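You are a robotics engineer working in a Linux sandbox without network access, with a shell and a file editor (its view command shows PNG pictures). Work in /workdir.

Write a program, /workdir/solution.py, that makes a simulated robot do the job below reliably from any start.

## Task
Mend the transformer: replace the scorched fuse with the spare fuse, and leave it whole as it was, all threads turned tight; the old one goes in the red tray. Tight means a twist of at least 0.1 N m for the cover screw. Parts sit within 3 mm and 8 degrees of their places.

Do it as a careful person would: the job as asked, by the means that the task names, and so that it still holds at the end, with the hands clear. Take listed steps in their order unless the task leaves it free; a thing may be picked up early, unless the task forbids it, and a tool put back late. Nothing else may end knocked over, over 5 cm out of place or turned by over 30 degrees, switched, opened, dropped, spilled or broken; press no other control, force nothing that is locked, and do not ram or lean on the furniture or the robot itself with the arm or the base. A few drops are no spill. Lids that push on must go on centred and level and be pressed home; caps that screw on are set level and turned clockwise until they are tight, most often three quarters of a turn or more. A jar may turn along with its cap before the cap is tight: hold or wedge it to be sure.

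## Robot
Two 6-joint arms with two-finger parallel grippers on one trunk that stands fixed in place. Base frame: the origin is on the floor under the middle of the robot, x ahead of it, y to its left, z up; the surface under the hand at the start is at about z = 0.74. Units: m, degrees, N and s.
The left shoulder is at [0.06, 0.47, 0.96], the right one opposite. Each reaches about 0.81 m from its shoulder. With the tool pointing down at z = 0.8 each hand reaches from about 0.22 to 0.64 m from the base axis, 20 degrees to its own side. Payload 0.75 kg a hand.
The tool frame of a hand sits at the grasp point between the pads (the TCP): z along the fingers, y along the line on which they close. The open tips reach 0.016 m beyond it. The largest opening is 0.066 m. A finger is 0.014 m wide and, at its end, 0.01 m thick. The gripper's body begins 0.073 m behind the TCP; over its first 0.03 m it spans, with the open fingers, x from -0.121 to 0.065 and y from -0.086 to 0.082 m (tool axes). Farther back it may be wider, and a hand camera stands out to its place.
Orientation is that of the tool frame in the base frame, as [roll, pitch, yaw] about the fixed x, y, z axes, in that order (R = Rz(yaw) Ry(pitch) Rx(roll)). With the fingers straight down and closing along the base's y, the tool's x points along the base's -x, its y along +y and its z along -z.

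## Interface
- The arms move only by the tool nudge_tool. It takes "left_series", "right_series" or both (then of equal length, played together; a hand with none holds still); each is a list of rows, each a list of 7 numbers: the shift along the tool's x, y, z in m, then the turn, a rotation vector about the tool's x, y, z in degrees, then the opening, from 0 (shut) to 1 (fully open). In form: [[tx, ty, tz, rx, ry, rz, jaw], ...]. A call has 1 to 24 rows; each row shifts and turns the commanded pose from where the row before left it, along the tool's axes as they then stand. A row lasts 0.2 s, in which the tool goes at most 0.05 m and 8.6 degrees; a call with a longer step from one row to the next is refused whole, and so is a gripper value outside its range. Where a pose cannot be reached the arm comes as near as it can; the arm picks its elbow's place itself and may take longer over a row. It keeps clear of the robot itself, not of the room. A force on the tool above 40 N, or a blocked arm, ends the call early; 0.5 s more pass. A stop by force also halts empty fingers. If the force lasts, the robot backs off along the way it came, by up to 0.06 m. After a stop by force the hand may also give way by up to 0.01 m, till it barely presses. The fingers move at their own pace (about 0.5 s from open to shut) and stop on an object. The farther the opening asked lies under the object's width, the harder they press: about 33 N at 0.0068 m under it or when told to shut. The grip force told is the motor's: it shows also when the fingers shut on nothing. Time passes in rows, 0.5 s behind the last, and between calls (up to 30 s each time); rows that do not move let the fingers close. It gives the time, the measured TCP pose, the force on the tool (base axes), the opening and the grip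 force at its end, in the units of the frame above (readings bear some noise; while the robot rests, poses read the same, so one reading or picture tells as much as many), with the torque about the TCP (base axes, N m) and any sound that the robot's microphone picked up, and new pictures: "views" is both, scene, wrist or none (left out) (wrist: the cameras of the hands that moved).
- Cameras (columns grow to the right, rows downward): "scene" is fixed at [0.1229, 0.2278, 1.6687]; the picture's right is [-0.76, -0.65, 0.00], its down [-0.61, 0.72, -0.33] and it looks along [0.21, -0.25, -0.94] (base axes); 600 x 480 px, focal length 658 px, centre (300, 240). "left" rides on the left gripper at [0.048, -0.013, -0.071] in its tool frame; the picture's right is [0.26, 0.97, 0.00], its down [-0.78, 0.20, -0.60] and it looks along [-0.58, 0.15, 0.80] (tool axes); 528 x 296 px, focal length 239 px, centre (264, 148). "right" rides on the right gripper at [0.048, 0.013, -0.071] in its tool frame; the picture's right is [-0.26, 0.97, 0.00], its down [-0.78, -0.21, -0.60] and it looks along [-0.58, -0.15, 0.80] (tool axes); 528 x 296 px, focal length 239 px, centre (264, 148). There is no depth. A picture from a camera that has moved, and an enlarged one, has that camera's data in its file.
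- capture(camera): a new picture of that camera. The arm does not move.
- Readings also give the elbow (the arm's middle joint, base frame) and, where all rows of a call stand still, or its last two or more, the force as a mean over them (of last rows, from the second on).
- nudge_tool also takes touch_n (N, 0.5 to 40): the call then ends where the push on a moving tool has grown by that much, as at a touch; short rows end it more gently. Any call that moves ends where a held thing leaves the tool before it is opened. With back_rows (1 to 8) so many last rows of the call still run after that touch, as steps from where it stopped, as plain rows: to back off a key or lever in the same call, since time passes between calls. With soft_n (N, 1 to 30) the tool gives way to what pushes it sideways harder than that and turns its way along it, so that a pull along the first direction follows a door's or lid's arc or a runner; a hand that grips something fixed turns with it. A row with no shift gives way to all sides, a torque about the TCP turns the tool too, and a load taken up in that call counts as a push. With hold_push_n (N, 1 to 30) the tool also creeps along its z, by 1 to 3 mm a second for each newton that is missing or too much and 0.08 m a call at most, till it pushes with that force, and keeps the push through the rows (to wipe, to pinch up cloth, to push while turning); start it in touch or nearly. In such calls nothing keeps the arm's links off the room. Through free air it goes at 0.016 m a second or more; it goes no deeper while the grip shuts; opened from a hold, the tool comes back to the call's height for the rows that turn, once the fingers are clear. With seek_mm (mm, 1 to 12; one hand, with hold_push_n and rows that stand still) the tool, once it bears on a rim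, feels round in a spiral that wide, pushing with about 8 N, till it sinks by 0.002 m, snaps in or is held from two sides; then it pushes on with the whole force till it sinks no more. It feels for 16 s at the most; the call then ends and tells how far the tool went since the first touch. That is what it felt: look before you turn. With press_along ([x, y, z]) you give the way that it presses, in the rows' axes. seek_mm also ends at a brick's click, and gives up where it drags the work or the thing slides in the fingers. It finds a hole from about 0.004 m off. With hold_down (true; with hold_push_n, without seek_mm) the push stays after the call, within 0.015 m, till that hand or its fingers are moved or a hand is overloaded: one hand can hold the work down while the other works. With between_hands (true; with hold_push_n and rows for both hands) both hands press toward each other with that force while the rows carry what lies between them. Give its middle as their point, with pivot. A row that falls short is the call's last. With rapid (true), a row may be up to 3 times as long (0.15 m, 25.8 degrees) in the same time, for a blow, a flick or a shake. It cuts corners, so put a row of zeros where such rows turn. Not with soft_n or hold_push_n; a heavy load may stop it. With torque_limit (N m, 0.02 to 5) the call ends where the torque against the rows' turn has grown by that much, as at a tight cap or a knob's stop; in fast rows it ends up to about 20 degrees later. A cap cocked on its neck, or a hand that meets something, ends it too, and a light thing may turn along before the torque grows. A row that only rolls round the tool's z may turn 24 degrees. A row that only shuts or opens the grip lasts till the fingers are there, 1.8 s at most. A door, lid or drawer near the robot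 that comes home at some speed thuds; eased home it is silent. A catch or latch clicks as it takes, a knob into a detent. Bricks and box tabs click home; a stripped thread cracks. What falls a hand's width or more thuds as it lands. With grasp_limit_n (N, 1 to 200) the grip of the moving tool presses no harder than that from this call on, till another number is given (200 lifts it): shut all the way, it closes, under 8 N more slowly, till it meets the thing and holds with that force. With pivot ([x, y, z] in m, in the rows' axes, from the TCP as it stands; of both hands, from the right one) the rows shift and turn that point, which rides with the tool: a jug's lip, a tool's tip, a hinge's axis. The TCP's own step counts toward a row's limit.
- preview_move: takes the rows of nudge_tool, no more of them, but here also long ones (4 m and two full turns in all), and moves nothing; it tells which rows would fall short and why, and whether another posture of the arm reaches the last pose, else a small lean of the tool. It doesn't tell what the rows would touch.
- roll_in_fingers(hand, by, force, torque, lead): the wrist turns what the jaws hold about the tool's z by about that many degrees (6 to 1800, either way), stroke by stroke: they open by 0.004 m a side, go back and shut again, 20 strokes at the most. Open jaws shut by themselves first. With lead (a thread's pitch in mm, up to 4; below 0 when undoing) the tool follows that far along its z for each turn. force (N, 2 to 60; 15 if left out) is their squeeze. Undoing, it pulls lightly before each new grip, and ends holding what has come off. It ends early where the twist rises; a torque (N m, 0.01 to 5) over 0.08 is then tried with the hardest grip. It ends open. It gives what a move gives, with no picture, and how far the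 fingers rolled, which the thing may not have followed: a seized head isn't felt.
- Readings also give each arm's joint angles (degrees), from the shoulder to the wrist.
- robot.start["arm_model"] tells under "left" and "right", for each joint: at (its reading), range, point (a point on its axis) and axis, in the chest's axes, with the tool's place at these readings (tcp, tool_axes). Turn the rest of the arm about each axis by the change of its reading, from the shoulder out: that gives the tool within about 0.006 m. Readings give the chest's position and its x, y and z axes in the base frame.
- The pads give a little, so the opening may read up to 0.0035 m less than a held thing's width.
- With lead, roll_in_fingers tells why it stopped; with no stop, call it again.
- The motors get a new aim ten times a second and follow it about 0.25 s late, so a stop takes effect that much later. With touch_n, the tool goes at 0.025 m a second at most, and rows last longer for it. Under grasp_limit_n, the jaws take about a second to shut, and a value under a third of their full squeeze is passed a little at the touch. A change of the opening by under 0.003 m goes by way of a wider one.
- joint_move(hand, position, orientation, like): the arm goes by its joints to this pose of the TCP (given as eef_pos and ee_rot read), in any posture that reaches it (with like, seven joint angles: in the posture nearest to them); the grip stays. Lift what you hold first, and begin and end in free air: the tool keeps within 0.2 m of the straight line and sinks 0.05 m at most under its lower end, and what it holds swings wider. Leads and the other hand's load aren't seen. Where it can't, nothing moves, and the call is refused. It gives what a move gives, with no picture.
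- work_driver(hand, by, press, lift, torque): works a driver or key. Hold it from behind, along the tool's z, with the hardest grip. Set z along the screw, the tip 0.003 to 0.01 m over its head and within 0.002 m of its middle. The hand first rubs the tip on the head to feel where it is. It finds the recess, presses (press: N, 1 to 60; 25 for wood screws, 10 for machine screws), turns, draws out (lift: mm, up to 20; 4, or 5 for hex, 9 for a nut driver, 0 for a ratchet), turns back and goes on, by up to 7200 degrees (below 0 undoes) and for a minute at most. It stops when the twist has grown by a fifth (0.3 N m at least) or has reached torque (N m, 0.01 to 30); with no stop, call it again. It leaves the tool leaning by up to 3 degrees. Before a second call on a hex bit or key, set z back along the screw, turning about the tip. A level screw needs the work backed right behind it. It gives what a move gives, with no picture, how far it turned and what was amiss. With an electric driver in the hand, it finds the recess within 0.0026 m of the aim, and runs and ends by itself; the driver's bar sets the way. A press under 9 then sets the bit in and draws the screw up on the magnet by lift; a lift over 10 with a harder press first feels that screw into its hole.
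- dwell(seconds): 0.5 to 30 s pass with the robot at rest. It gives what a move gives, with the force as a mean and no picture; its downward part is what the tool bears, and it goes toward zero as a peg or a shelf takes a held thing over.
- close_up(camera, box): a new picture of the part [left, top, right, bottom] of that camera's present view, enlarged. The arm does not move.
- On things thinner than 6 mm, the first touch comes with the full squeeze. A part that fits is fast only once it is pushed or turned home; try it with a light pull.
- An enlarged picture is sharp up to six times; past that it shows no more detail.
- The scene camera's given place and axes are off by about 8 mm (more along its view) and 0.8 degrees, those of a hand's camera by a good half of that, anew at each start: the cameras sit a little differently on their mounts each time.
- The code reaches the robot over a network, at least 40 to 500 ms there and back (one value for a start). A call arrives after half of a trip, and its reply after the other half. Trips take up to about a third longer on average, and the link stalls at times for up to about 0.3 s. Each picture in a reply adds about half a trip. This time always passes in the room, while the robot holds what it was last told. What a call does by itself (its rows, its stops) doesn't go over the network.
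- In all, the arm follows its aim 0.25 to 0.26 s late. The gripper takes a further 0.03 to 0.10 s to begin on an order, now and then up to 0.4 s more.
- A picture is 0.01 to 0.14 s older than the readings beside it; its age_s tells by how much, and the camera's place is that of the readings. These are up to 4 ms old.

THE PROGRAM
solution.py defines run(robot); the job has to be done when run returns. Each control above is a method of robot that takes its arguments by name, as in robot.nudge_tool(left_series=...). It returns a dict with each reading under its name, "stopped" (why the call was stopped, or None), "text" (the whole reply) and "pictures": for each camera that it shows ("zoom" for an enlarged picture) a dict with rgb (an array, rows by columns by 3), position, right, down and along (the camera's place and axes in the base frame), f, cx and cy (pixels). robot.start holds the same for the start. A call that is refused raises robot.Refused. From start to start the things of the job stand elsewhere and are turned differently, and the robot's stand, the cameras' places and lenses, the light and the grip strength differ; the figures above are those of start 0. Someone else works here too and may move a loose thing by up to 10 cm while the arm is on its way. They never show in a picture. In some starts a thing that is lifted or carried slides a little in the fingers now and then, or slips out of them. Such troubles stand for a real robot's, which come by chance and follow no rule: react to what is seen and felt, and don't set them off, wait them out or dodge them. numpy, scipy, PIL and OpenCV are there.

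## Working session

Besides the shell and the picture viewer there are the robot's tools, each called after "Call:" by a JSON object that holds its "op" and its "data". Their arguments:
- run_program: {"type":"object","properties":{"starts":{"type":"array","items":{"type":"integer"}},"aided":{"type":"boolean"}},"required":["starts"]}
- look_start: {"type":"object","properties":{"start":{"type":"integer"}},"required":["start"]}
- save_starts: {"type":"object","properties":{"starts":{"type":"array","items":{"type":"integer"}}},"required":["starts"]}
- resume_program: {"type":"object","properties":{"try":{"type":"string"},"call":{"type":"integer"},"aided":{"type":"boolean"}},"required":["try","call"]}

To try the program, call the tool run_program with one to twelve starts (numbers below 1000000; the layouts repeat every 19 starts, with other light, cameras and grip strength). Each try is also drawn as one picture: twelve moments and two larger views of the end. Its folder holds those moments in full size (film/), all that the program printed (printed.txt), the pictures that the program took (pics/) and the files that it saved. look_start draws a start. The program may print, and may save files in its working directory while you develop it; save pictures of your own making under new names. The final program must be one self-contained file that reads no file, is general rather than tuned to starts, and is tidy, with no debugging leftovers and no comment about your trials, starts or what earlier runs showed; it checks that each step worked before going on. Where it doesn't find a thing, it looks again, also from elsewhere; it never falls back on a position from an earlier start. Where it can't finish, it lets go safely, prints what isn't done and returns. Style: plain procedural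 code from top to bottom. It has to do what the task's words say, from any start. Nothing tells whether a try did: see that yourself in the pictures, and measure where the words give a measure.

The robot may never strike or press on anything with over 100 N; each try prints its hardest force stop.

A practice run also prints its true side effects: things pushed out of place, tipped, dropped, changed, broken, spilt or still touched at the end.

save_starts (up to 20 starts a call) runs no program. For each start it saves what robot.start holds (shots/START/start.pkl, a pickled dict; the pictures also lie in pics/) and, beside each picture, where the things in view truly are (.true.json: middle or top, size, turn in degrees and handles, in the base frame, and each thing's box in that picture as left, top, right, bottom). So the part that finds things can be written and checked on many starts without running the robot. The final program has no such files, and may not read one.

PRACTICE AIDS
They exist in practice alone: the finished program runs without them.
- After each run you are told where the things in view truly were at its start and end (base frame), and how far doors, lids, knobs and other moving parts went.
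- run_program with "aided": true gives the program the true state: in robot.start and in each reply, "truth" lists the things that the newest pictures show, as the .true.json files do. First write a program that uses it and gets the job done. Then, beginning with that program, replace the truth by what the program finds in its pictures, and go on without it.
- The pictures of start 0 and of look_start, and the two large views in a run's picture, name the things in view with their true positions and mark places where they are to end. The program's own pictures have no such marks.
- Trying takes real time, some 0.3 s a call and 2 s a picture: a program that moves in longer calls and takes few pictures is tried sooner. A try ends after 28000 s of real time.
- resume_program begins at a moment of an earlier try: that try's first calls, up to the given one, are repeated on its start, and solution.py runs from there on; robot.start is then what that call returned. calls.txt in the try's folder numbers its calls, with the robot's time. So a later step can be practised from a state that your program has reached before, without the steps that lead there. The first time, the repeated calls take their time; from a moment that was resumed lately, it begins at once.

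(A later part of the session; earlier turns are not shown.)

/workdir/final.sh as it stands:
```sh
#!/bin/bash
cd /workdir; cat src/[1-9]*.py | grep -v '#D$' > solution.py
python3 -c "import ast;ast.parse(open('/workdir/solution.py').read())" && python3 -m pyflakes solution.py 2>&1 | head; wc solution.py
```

```bash
cd /workdir; ./final.sh; sed -n 1,620p solution.py
```

```text
python3.13: No module named pyflakes
 1851 11073 82025 solution.py
"""Replace the transformer's scorched fuse with the spare one and close it again."""
import cv2
import numpy as np
from scipy.spatial import ConvexHull
from scipy.spatial.transform import Rotation

TABLE = 0.74
MM = 0.001
HANDS = ("left", "right")
FUSES = ("spare", "scorched")
S = {}  # the robot, its newest readings and what is known of the table

inv = np.linalg.inv
norm = np.linalg.norm


class Failed(Exception):
    """A step could not be completed."""


# ---------------------------------------------------------------- poses (4 x 4 matrices)

def rot(vector):
    return Rotation.from_rotvec(vector).as_matrix()


def rotvec(R):
    return Rotation.from_matrix(R).as_rotvec()


def frame(R=None, p=(0, 0, 0)):
    T = np.eye(4)
    T[:3, 3] = p
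    if R is not None:
        T[:3, :3] = R
    return T


def shift(x=0.0, y=0.0, z=0.0):
    return frame(p=(x, y, z))


def turn(x=0.0, y=0.0, z=0.0):
    """A turn given as a rotation vector in degrees."""
    return frame(rot(np.radians([x, y, z])))


def twist(x):
    return frame(rot(x[3:]), x[:3])


def untwist(T):
    return np.r_[T[:3, 3], rotvec(T[:3, :3])]


def at(T, points):
    return np.asarray(points) @ T[:3, :3].T + T[:3, 3]


def unit(v):
    return v / np.maximum(norm(v, axis=-1, keepdims=True), 1e-12)


def wrap(degrees):
    return (degrees + 180) % 360 - 180


def heading(T):
    return np.degrees(np.arctan2(T[1, 0], T[0, 0]))


def lean(T):
    return np.degrees(np.arccos(min(1.0, abs(T[2, 2]))))


def level(xy, z, yaw):
    return shift(xy[0], xy[1], z) @ turn(z=yaw)


DOWN = turn(x=180)  # fingers down, the tool's x along the frame's x


# ---------------------------------------------------------------- shapes of the things (mm)

WARMTH = {"brass": 2, "copper": 2, "wood": 2, "red": 3, "orange": 3, "blue": -2}
LIGHTNESS = {"black": 0, "iron": 1, "plate": 2, "metal": 2, "white": 4}


def corners(x0, x1, y0, y1, z0, z1, r=0.0):
    (x0, x1), (y0, y1) = sorted((x0, x1)), sorted((y0, y1))
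    return np.array([[x, y, z] for x in (x0 + r, x1 - r) for y in (y0 + r, y1 - r) for z in (z0 + r, z1 - r)])


def prism(r, z0, z1, sides=20):
    angles = np.arange(sides) * 2 * np.pi / sides
    return np.array([[r * np.cos(a), r * np.sin(a), z] for a in angles for z in (z0, z1)])


def solid(points, stuff, r=0.0, outlined=True):
    """The convex hull of the points, rounded off by r."""
    planes = np.unique(ConvexHull(points * MM).equations.round(7), axis=0)
    planes[:, 3] -= r * MM
    return dict(points=points * MM, planes=planes, stuff=stuff, r=r * MM, outlined=outlined)


def block(x0, x1, y0, y1, z0, z1, stuff, r=0.0, outlined=True):
    return solid(corners(x0, x1, y0, y1, z0, z1, r), stuff, r, outlined)


def rounded_plan(x, y, r, z0, z1):
    return np.vstack([prism(r, z0, z1, 12) + [sx * (x - r), sy * (y - r), 0] for sx in (1, -1) for sy in (1, -1)])


def placed(model, T, **changes):
    return [dict(part, points=at(T, part["points"]), planes=part["planes"] @ inv(T), **changes) for part in model]


def finger_tip(width, side, length):
    return np.array([[x + dx * d, side * (width / MM / 2 + y + dy * d), 16 - d] for d in (0, length)
                     for x, dx in ((8.9, 0.206), (-0.9, -0.312)) for y, dy in ((0, 0.077), (1.45, 0.431))]) * MM


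# The transformer's frame: origin in the middle of the seated cover's top, x toward the terminal block.
SEAT = shift(37.4 * MM, 0, -28 * MM)  # the fuse in its clips
COVER = [block(-65.5, 65.5, -27, 27, -55, 0, "blue", 1.5)]
HEAD = [solid(np.r_[prism(5.5, 2.2, 2.8), prism(4, 2.8, 4)], "metal")]  # of the cover screw, less its mirroring side
BASE = [block(-68, 96, -29, 29, -60, -55, "plate"),
        solid(np.r_[corners(-62.5, 62.5, -23.5, 23.5, -55, -49), corners(-60.3, 60.3, -21.3, 21.3, -49, -47)], "black"),
        solid(prism(5.7, -47, -3, 6), "brass"),
        block(-57.6, -11.2, -9, 9, -47, -8, "iron"),
        block(-53, -17, -21, 21, -45, -17, "copper", 6, outlined=False),
        block(73, 92, -22, 22, -55, -42, "white", outlined=False)]
for end in (1, -1):
    BASE += [block(37.4 + end * 10.2, 37.4 + end * 22.8, -8.1, 8.1, -47, -33, "white", 0.6),
             block(37.4 + end * 19.85, 37.4 + end * 21.75, -7.5, 7.5, -33, -26.3, "brass", 0.3),
             block(37.4 + end * 11.8, 37.4 + end * 20.3, 5.65, 7.5, -33, -26.3, "brass", 0.3),
             block(37.4 + end * 11.8, 37.4 + end * 20.3, -5.65, -7.5, -33, -26.3, "brass", 0.3)]
FUSE = [solid(prism(r, x0, x1)[:, [2, 0, 1]], stuff)
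        for r, x0, x1, stuff in ((5.0, -10.4, 10.4, "white"), (5.3, 10.4, 19, "metal"), (5.3, -19, -10.4, "metal"))]
PLAIN_FUSE = [solid(prism(5.2, -19, 19)[:, [2, 0, 1]], "metal")]  # for when its caps look as light as its body
SCORCHED = [solid(prism(5.2, -19, 19)[:, [2, 0, 1]], "black")]
BOARD = [block(-27.3, 62.7, -20, 20, -24, -12, "wood")]  # the fuse rest, from the middle of the fuse on it
REST = BOARD + FUSE + [solid(prism(5.3, 19, 19.2)[:, [2, 0, 1]], "wood")]  # the fuse's end mirrors the board
TRAY = [solid(rounded_plan(55, 40, 10, -24, 0), "red")]
STAND = [block(-40, 40, -40, 40, -66, 0, "wood")]


# ---------------------------------------------------------------- pictures

def nominal_mount(hand):
    side = 1 if hand == "right" else -1
    right, along = np.array([-0.2560 * side, 0.9667, 0]), np.array([-0.5762, -0.1526 * side, 0.8029])
    axes = Rotation.from_matrix(np.c_[right, np.cross(along, right), along]).as_matrix()
    return frame(axes, (0.048, 0.013 * side, -0.071))


def pixels(view, points):
    """Where points given in the camera's frame lie in the picture."""
    return points[..., :2] / np.maximum(points[..., 2:], 0.004) * view["f"] + [view["cx"] - 0.5, view["cy"] - 0.5]


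def project(view, points):
    return pixels(view, at(inv(view["camera"]), points))


def ground(view, uv, z):
    """Where the ray through a pixel meets the height z."""
    ray = view["camera"][:3, :3] @ [(uv[0] + 0.5 - view["cx"]) / view["f"], (uv[1] + 0.5 - view["cy"]) / view["f"], 1]
    eye = view["camera"][:3, 3]
    return eye + ray * (z - eye[2]) / min(ray[2], -1e-3)


def sample(image, uv):
    grid = np.asarray(uv, np.float32).reshape(-1, uv.shape[-2], 2)
    values = cv2.remap(image, grid[..., 0], grid[..., 1], cv2.INTER_LINEAR, borderMode=cv2.BORDER_REPLICATE)
    return values.reshape(uv.shape[:-1] + image.shape[2:])


def fill_hull(mask, uv):
    cv2.fillConvexPoly(mask, cv2.convexHull(np.round(uv).clip(-1e4, 1e4).astype(np.int32)), 1)


def make_view(picture, camera, tool=None, width=0.0):
    """A picture with its colours scaled so that the table is a grey of 1, and with the fingers masked."""
    view = dict(rgb=picture["rgb"], f=picture["f"], cx=picture["cx"], cy=picture["cy"], camera=camera, tool=tool)
    rgb = cv2.GaussianBlur(picture["rgb"].astype(np.float32), (0, 0), 0.8)
    few = rgb[::4, ::4].reshape(-1, 3)
    total = few.sum(1).clip(1)
    greyish = (abs(few[:, 0] - few[:, 2]) < 0.11 * total) & (total > 150) & (total < 690)
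    colour = rgb / (np.median(few[greyish], 0) if greyish.sum() > 200 else np.float32(110))
    view["colour"] = colour
    view["traits"] = np.dstack([0.7 * colour[..., 0] + 0.3 * colour[..., 1] - colour[..., 2], 0.6 * colour.mean(2)])
    hidden = np.zeros(rgb.shape[:2], np.uint8)
    if tool is not None:
        for side in (1, -1):
            fill_hull(hidden, project(view, at(tool, finger_tip(width, side, 62))))
    view["hidden"] = cv2.dilate(hidden, np.ones((7, 7), np.uint8))
    return view


def in_sight(view, uv):
    rows, columns = view["hidden"].shape
    seen = (uv[:, 0] > 3) & (uv[:, 0] < columns - 4) & (uv[:, 1] > 3) & (uv[:, 1] < rows - 4)
    seen[seen] = view["hidden"][uv[seen, 1].astype(int), uv[seen, 0].astype(int)] == 0
    return seen


def outward(normals, points):
    """Picture normals at points of the camera's frame, as directions square to the line of sight."""
    return np.c_[normals, -(normals * points[:, :2]).sum(1) / points[:, 2]]


def silhouette(view, T, part, spacing):
    """Points on the outline of one part, which T takes to the camera's frame, and their picture normals."""
    V = part["points"]
    C = at(T, V)
    uv = pixels(view, C)
    hull = cv2.convexHull(uv.astype(np.float32), returnPoints=False).ravel()
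    a, b = hull, np.roll(hull, -1)
    length = norm(uv[b] - uv[a], axis=1)
    count = np.minimum(length / spacing + 0.7, 60).astype(int) * (np.minimum(C[a, 2], C[b, 2]) > 0.005)
    count *= np.minimum(a, b) < part.get("free_corners", len(V))
    edge = np.repeat(np.arange(len(a)), count)
    along = (np.arange(len(edge)) - (np.cumsum(count) - count)[edge] + 0.5) / count[edge]
    points = V[a][edge] + along[:, None] * (V[b] - V[a])[edge]
    normals = unit(uv[b] - uv[a])[edge][:, ::-1] * [1, -1]
    return points + part["r"] * unit(outward(normals, at(T, points))) @ T[:3, :3], normals


def first_hit(model, eye, rays):
    """Which part each ray meets first; -1 for none."""
    nearest, index = np.full(len(rays), np.inf), np.full(len(rays), -1)
    for i, part in enumerate(model):
        slope = rays @ part["planes"][:, :3].T
        t = -(part["planes"][:, :3] @ eye + part["planes"][:, 3]) / np.where(abs(slope) < 1e-12, 1e-12, slope)
        enter, leave = np.where(slope < 0, t, 0).max(1), np.where(slope >= 0, t, np.inf).min(1)
        hit = (enter < leave) & (enter < nearest)
        nearest[hit], index[hit] = enter[hit], i
    return index


def contours(view, X, model, spacing=3.0, everywhere=False):
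    """The edges that the model shows at the pose X: points, picture normals and the change of warmth
    and lightness to be expected across them (zeros where any change will do)."""
    T = inv(view["camera"]) @ X
    outlines = [(i, *silhouette(view, T, part, spacing)) for i, part in enumerate(model) if part["outlined"]]
    owner = np.concatenate([np.full(len(points), i) for i, points, _ in outlines])
    points, normals = np.vstack([o[1] for o in outlines]), np.vstack([o[2] for o in outlines])
    C = at(T, points)
    side, eye = unit(outward(normals, C)), inv(T)[:3, 3]
    inner = first_hit(model, eye, (C - 0.3 * MM * side) @ T[:3, :3])
    outer = first_hit(model, eye, (C + 0.8 * MM * side) @ T[:3, :3])
    warm = np.array([WARMTH.get(part["stuff"], 0) for part in model] + [0])
    light = np.array([LIGHTNESS.get(part["stuff"], 2) for part in model] + [2])
    warmer, lighter = np.sign(warm[inner] - warm[outer]), np.sign(light[inner] - light[outer])
    expected = np.c_[warmer, lighter * (warmer == 0)]
    keep = (inner == owner) & (expected.any(1) | (outer < 0))
    if not everywhere:
        keep &= in_sight(view, pixels(view, C))
    return points[keep], normals[keep], expected[keep]


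def contrast(inside, outside, expected, light=None):
    change = (inside - outside) / (((inside + outside)[..., 1:] / 2 if light is None else light) + 0.3)
    return np.where(expected.any(-1), (change * expected).sum(-1), norm(change, axis=-1))


def find_edges(view, uv, normals, expected, reach):
    """The offset along each normal to the best edge within reach (px), and its strength."""
    t = np.arange(-np.ceil(reach) - 1, np.ceil(reach) + 1.01, 0.5)
    values = sample(view["traits"], uv[:, None] + normals[:, None] * t[:, None])
    g, t = contrast(values[:, :-4], values[:, 4:], expected[:, None], values[..., 1:].mean(1, keepdims=True)), t[2:-2]
    i, k = np.arange(len(uv)), np.argmax(g * (1 - 0.5 * (t / reach) ** 2), 1).clip(1, len(t) - 2)
    for _ in range(2):
        k = (k + (g[i, k + 1] > g[i, k]) - (g[i, k - 1] > g[i, k]).astype(int)).clip(1, len(t) - 2)
    a, b, c = g[i, k - 1], g[i, k], g[i, k + 1]
    offset = t[k] + 0.5 * np.clip(0.5 * (a - c) / np.minimum(a - 2 * b + c, -1e-9), -1, 1)
    return offset, b * (b >= np.maximum(a, c))


def fit(views, model, guess, spread, reaches=(8, 5, 3, 2, 2), edges=contours):
    """Move the model from the guess until its edges lie on those of the views.

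    spread: how far the guess may be off (m and degrees, along and about the model's axes).
    Returns the pose and the share of the model's edges that were found."""
    prior = np.diag(1 / np.r_[spread[:3], np.radians(spread[3:])] ** 2)
    X, found, total = guess, 0, 0
    for reach in reaches:
        matches, total = [], 0
        for view in views:
            points, normals, expected = edges(view, X, model)
            total += len(points)
            if len(points):
                zoom = max(1, view["f"] / 240) ** (0.8 if reach > 3 else 0.4) if view["tool"] is not None else 1
                uv = project(view, at(X, points))
                offset, strength = find_edges(view, uv, normals, expected, reach * zoom)
                k = strength > 0.03
                uv = uv + offset[:, None] * normals
                matches.append((view, points[k], normals[k], uv[k], zoom, np.minimum(strength[k] / 0.12, 1)))
        for _ in range(4):
            A, b, found = prior.copy(), -prior @ untwist(inv(guess) @ X), 0
            for view, points, normals, uv, zoom, weight in matches:
                T = inv(view["camera"]) @ X
                C = at(T, points)
                miss = ((uv - pixels(view, C)) * normals).sum(1) / zoom
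                slope = (outward(normals, C) * view["f"] / zoom / C[:, 2:]) @ T[:3, :3]
                J = np.c_[slope, np.cross(points, slope)]
                w = weight / (1 + (miss / (0.3 * reach)) ** 2) ** 2 * min(1, 3 / reach)
                A += J.T @ (J * w[:, None])
                b += J.T @ (w * miss)
                found += (abs(miss) < 0.9).sum()
            X = X @ twist(np.linalg.solve(A, b))
    return X, found / max(total, 20)


def search(view, model, guess, radius, yaws=(0,), scales=(1,)):
    """Try the model at the given turns all around the guess; returns the best pose and its score."""
    centre = np.vstack([part["points"] for part in model]).mean(0)
    C = at(inv(view["camera"]) @ guess, centre)
    if C[2] < 0.02:
        return guess, 0.0
    span = radius * view["f"] / C[2]
    step = max(1.5, span / 14)
    grid = np.arange(-span, span + 0.1, step)
    offsets = np.array([(u, v) for u in grid for v in grid if np.hypot(u, v) <= span + 0.1])
    traits = cv2.GaussianBlur(view["traits"], (0, 0), 0.4 * step)
    visible = cv2.copyMakeBorder(1 - view["hidden"][1:-1, 1:-1], 1, 1, 1, 1, cv2.BORDER_CONSTANT).astype(np.float32)
    size = np.ptp(project(view, at(guess, np.vstack([part["points"] for part in model]))), axis=0).max()
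    eye, best = view["camera"][:3, 3], (0.0, guess, offsets[0] * 0)
    for yaw in yaws:
        for scale in scales:
            X = guess @ shift(*centre) @ turn(z=yaw) @ shift(*-centre)
            X = shift(*(at(X, centre) - eye) * (1 / scale - 1)) @ X
            points, normals, expected = contours(view, X, model, max(2.0, size / 30), everywhere=True)
            if len(points) < 6:
                continue
            uv = project(view, at(X, points)) + offsets[:, None]
            g = contrast(sample(traits, uv - step * normals), sample(traits, uv + step * normals), expected)
            g = np.clip(g / 0.2, -0.5, 1) * np.where(expected.any(1), 1, 0.4)
            score = (g * sample(visible, uv)).mean(1)
            if score.max() > best[0]:
                best = (score.max(), X, offsets[score.argmax()])
    score, X, offset = best
    middle = at(X, centre)
    return shift(*ground(view, project(view, middle) + offset, middle[2]) - middle) @ X, score


def finger_edges(view, X, model):
    T = inv(view["camera"]) @ X
    points, normals = (np.vstack(a) for a in zip(*[silhouette(view, T, part, 3.0) for part in model]))
    return points, normals, np.tile([0, -1], (len(points), 1))


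def calibrate(pictures, hand, width):
    """The hand camera's place on the gripper, from where the fingertips show in its pictures."""
    mount = nominal_mount(hand)
    view = make_view(dict(pictures[0], rgb=np.mean([p["rgb"] for p in pictures], 0)), mount)
    tips = [dict(points=finger_tip(width, side, 22), r=0.0, free_corners=4) for side in (1, -1)]
    points, normals, expected = finger_edges(view, np.eye(4), tips)
    uv = project(view, points)
    offsets = np.array([(u, v) for u in range(-40, 41, 2) for v in range(-40, 41, 2)])
    C, fits = at(inv(mount), points).mean(0), []
    for scale in np.arange(0.79, 1.34, 0.03):
        moved = (uv - uv.mean(0)) * scale + uv.mean(0) + offsets[:, None]
        g = contrast(sample(view["traits"], moved - 2 * normals), sample(view["traits"], moved + 2 * normals), expected)
        du, dv = offsets[np.minimum(g, 0.2).mean(1).argmax()]
        guess = shift(*mount[:3, :3] @ ((C + np.array([du, dv, 0]) * C[2] / view["f"]) / scale - C))
        fits.append(fit([view], tips, guess, [6 * MM] * 3 + [0.3] * 3, (5, 4, 3, 2, 2), finger_edges))
    X, share = max(fits, key=lambda f: f[1])
    return inv(X) @ mount, share


# ---------------------------------------------------------------- finding things by colour and shape

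# z: height of the model's origin; area: what shows in its colour from above (m^2); period: of its symmetry (degrees)
THINGS = {"cover": dict(model=COVER, colour="blue", z=TABLE + 60 * MM, area=0.0071, period=180),
          "tray": dict(model=TRAY, colour="red", z=TABLE + 24 * MM, area=0.0088, period=180),
          "rest": dict(model=REST, colour="wood", z=TABLE + 24 * MM, area=0.0032, period=360),
          "stand": dict(model=STAND, colour="wood", z=TABLE + 66 * MM, area=0.0064, period=90),
          "base": dict(model=BASE, colour="dark", z=TABLE + 60 * MM, area=0.005, period=360),
          "spare": dict(model=FUSE, colour="light fleck", z=TABLE + 5.3 * MM, area=0.00025, period=180),
          "scorched": dict(model=SCORCHED, colour="dark fleck", z=TABLE + 5.3 * MM, area=0.0004, period=180)}


def colour_mask(view, name):
    c = view["colour"]
    total = c.sum(2) + 0.15
    r, g, b = (c[..., i] / total for i in range(3))
    if name == "dark":
        return (total < 1.9) & (b - r < 0.04)
    if name == "light fleck":
        return (total > 1.25 * cv2.medianBlur((25 * total).clip(0, 255).astype(np.uint8), 51) / 25) & (abs(r - b) < 0.06)
    if name == "dark fleck":
        return total < 0.68 * cv2.medianBlur((25 * total).clip(0, 255).astype(np.uint8), 51) / 25
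    if name == "blue":
        return b - r > 0.075
    if name == "red":
        return (r - g > 0.14) & (g - b < 0.09)
    return (r - b > 0.085) & (r - g < 0.16) & (g - b > 0.035)


def on_table(point):
    return 0.1 < point[0] < 0.75 and abs(point[1]) < 0.7


def shape_mask(view, X, parts):
    mask = np.zeros_like(view["hidden"])
    for part in parts:
        fill_hull(mask, project(view, at(X, part["points"])))
    return mask


def colour_match(view, X, model, mask, fill):
    """How well the colour fills the thing's outline and stops there, from 0 to 1."""
    shape = shape_mask(view, X, model[:1])
    free = (view["hidden"] == 0) & (shape_mask(view, X, model[1:]) == 0)
    inside = (shape > 0) & free
    ring = (cv2.dilate(shape, np.ones((13, 13), np.uint8)) > cv2.dilate(shape, np.ones((7, 7), np.uint8))) & free
    if inside.sum() < 30 or ring.sum() < 30:
        return 0.0
    return min(1.0, mask[inside].mean() / fill) * max(0.0, 1 - 2 * mask[ring].mean())


def likeness(view, name, guess, mask):
    """Fit the thing from the guess; returns how well it then matches the view, and its pose."""
    model = THINGS[name]["model"]
    X, share = fit([view], model, guess, [0.02, 0.02, 0.008, 2, 2, 15], (6, 4, 3, 2))
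    if name == "rest":  # the white fuse tells one end from the other
        X = max((X, X @ shift(x=2 * model[0]["points"][:, 0].mean()) @ turn(z=180)),
                key=lambda Y: sample(view["colour"], project(view, at(Y, FUSE[0]["points"] / 2)))[:, 2].mean())
        X, share = fit([view], model, X, [0.005, 0.005, 0.005, 2, 2, 5], (3, 2))
    seen = len(contours(view, X, model)[0]) / max(1, len(contours(view, X, model, everywhere=True)[0]))
    if name in FUSES:  # unlike a stripe, it has ends
        beyond = project(view, at(X, [[x * MM, 0, 0] for x in (-32, -29, -26, 26, 29, 32)]))
        beyond = beyond[in_sight(view, beyond)]
        share *= 1 - sample(mask.astype(np.float32), beyond).mean() if len(beyond) else 0.0
    if name == "spare":  # round and shiny, it is light on one side only
        return np.sqrt(share * seen) * colour_match(view, X, model, mask, 0.6), X
    if name == "base":  # of many colours, it is known by its edges alone
        return share * np.sqrt(seen), X
    return share * np.sqrt(seen) * colour_match(view, X, model, mask, 1.0), X


def sightings(view, name):
    """Every place where the view may show the thing, as (score, pose)."""
    thing = THINGS[name]
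    model, mask = thing["model"], colour_mask(view, thing["colour"])
    middle, length = model[0]["points"].mean(0), np.ptp(model[0]["points"][:, 0])
    count, _, stats, centres = cv2.connectedComponentsWithStats(
        cv2.morphologyEx(mask.astype(np.uint8), cv2.MORPH_OPEN, np.ones((3, 3), np.uint8)))
    found = []
    for i in range(1, count):
        spot = ground(view, centres[i], thing["z"] + middle[2])
        C = at(inv(view["camera"]), spot)
        size = stats[i, cv2.CC_STAT_AREA] * (C[2] / view["f"]) ** 2 / thing["area"]
        if on_table(spot) and 0.2 < size < 3.5:
            X, _ = search(view, model, shift(*spot - middle), 0.03, range(0, thing["period"], 12))
            found.append(max((likeness(view, name, X @ shift(x=slide * length), mask) for slide in (0, -0.15, 0.15)),
                             key=lambda sighting: sighting[0]))
    return found
# ---------------------------------------------------------------- the arms

JOINTS = [0, 1, 3, 4, 5, 6]
SLACK = np.radians([0.22, 1.65, 0.5, 0.15, 0.3, 0.22])  # how far friction lets each joint's aim reverse unanswered
OPEN, AJAR, NARROW, SHUT = 1.0, 0.4, 0.3, 0.0
TIPS = 16 * MM  # from the TCP to the fingertips


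def reading(hand, name):
    return S["now"][f"{hand}_{name}"]


def read_pose(hand):
    return frame(Rotation.from_euler("xyz", reading(hand, "ee_rot"), degrees=True).as_matrix(), reading(hand, "eef_pos"))


def tool(hand):
    """The tool's pose, corrected for what is known of the joints' zero errors."""
    return advanced(read_pose(hand), jacobian(hand) @ S["zero"][hand])


def width(hand):
    return reading(hand, "gripper_width")


def push(hand):
    """The upward force on the tool."""
    return reading(hand, "force")[2]


def heard(word):
    return any(word in line for line in S["sounds"])


def shoulder(hand):
    return np.array(S["model"][hand]["point"][1]) + S["now"]["chest position"]


def bearing(hand, point):
    """The direction from the shoulder to a point (degrees)."""
    d = point[:2] - shoulder(hand)[:2]
    return np.degrees(np.arctan2(d[1], d[0]))


def wrist_roll(hand, T):
    """The last joint's angle at this pose of the tool."""
    return wrap(180 + bearing(hand, T[:3, 3]) - heading(T))


def stretch(hand, T):
    """How far the wrist is from the shoulder; the arm is straight at 0.61 m."""
    return norm(at(T, [0, 0, -0.2]) - shoulder(hand))


def within_reach(hand, T, limit=0.575):
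    """The pose, leaned outward about the TCP as far as it takes to reach it."""
    a = np.radians(bearing(hand, T[:3, 3]))
    for angle in range(0, 46):
        leaned = frame(turn(angle * np.sin(a), -angle * np.cos(a))[:3, :3] @ T[:3, :3], T[:3, 3])
        if stretch(hand, leaned) <= limit:
            break
    return leaned


def jacobian(hand):
    model, T, points, axes = S["model"][hand], np.eye(4), [], []
    for j in JOINTS:
        point, axis = np.array(model["point"][j]), unit(np.array(model["axis"][j]))
        points.append(at(T, point))
        axes.append(T[:3, :3] @ axis)
        T = T @ shift(*point) @ turn(*axis * (reading(hand, "joint angles")[j] - model["at"][j])) @ shift(*-point)
    return np.r_[np.cross(axes, at(T, model["tcp"]) - np.array(points)).T, np.transpose(axes)]


def gap(A, B):
    """From pose A to pose B, in the base frame's axes."""
    return np.r_[B[:3, 3] - A[:3, 3], rotvec(B[:3, :3] @ A[:3, :3].T)]


def advanced(T, d):
    return frame(rot(d[3:]) @ T[:3, :3], T[:3, 3] + d[:3])


def between(A, B, step=0.04, degrees=8.0):
    """Poses from A (left out) to B, no farther apart than a row may go."""
    d = gap(A, B)
    n = max(1, int(np.ceil(max(norm(d[:3]) / step, np.degrees(norm(d[3:])) / degrees))))
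    return [advanced(A, d * k / n) for k in range(1, n + 1)]


def play(hand, path, **options):
    """Run through (pose, opening) pairs, the poses being relative to the hand's present aim.
    Returns why the arm stopped early, or None."""
    T, rows = np.eye(4), []
    for B, opening in path:
        x = untwist(inv(T) @ B)
        row = np.r_[x[:3].round(4), np.degrees(x[3:]).round(1)]
        T = T @ twist(np.r_[row[:3], np.radians(row[3:])])
        rows.append([*map(float, row), round(float(opening), 3)])
    S["sounds"] = []
    for i in range(0, len(rows), 24):
        S["now"] = S["robot"].nudge_tool(**{hand + "_series": rows[i:i + 24]}, **options)
        S["jaw"][hand] = rows[i:i + 24][-1][6]
        S["sounds"] += [line for line in S["now"]["text"].split("\n") if "heard" in line]
        if S["now"]["stopped"]:
            break
    return S["now"]["stopped"]


def set_jaws(hand, opening, rows=2, **options):
    return play(hand, [(np.eye(4), opening)] * rows, **options)


def move(hand, goal, opening=None, via=(), step=0.04, rest=1, take_up=1.0, **options):
    """Take the hand from where it is measured to be to the goal, making up for the joints' friction."""
    opening = S["jaw"][hand] if opening is None else opening
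    start, J = read_pose(hand), jacobian(hand)
    stations = [start] + [advanced(T, -J @ S["zero"][hand]) for T in (*via, goal)]
    last = stations[-2]
    wanted = np.linalg.solve(J, gap(last, stations[-1]))
    extra = (np.sign(wanted) * SLACK / 2 - S["slack"][hand]) * np.clip(abs(wanted) / np.radians(0.1), 0, 1) * take_up
    stations[-1] = advanced(stations[-1], J @ extra)
    if not via and abs(extra[1]) > SLACK[1] / 3:
        stations.insert(1, advanced(start, J @ extra))
    poses = [T for A, B in zip(stations, stations[1:]) for T in between(A, B, step)]
    stopped = play(hand, [(inv(start) @ T, opening) for T in poses + poses[-1:] * rest], **options)
    done = np.linalg.solve(J, gap(last, read_pose(hand)))
    slack = np.clip(S["slack"][hand] + wanted + extra - done, -SLACK / 2, SLACK / 2)
    S["slack"][hand] = np.where(abs(done) > np.radians(0.3), np.sign(done) * SLACK / 2, slack)
    return stopped


def creep(hand, goal, opening=None, step=3 * MM, **options):
    """A short move that leaves out the two joints that scatter most; the tool leans a little instead."""
    J, joints, axes = jacobian(hand), [1, 3, 4, 5], [0, 1, 2, 5]
    turns = np.linalg.solve(J[np.ix_(axes, joints)], gap(tool(hand), goal)[axes])
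    leaning = advanced(tool(hand), J[:, joints] @ turns)
    return move(hand, leaning if lean(inv(goal) @ leaning) < 1.5 else goal, opening, step=step, **options)


def settle(hand, goal, within=1 * MM, tries=3, opening=None):
    """Close in on the goal in free air; the height counts half."""
    for _ in range(tries):
        d = gap(tool(hand), goal)
        if norm(d[:3] * [1, 1, 0.5]) < within and norm(d[3:]) < np.radians(0.8):
            break
        move(hand, goal, opening, take_up=1.0 if norm(d[:3]) > 5 * MM else 0.7)


def sink(hand, goal, within=1 * MM, tries=4):
    """Close in on the goal without ever going up, so that the shoulder stays ready to press down."""
    for _ in range(tries):
        d = gap(tool(hand), goal)
        if norm(d[:2]) < within and d[2] > -1.5 * MM:
            break
        creep(hand, shift(z=min(0.0, -0.4 * MM - d[2])) @ goal, step=1.5 * MM)


def drag(hand, name, distance, **options):
    """Draw the thing that the fingers bear on away from the trunk; returns the shift made. The soft arm trails
```

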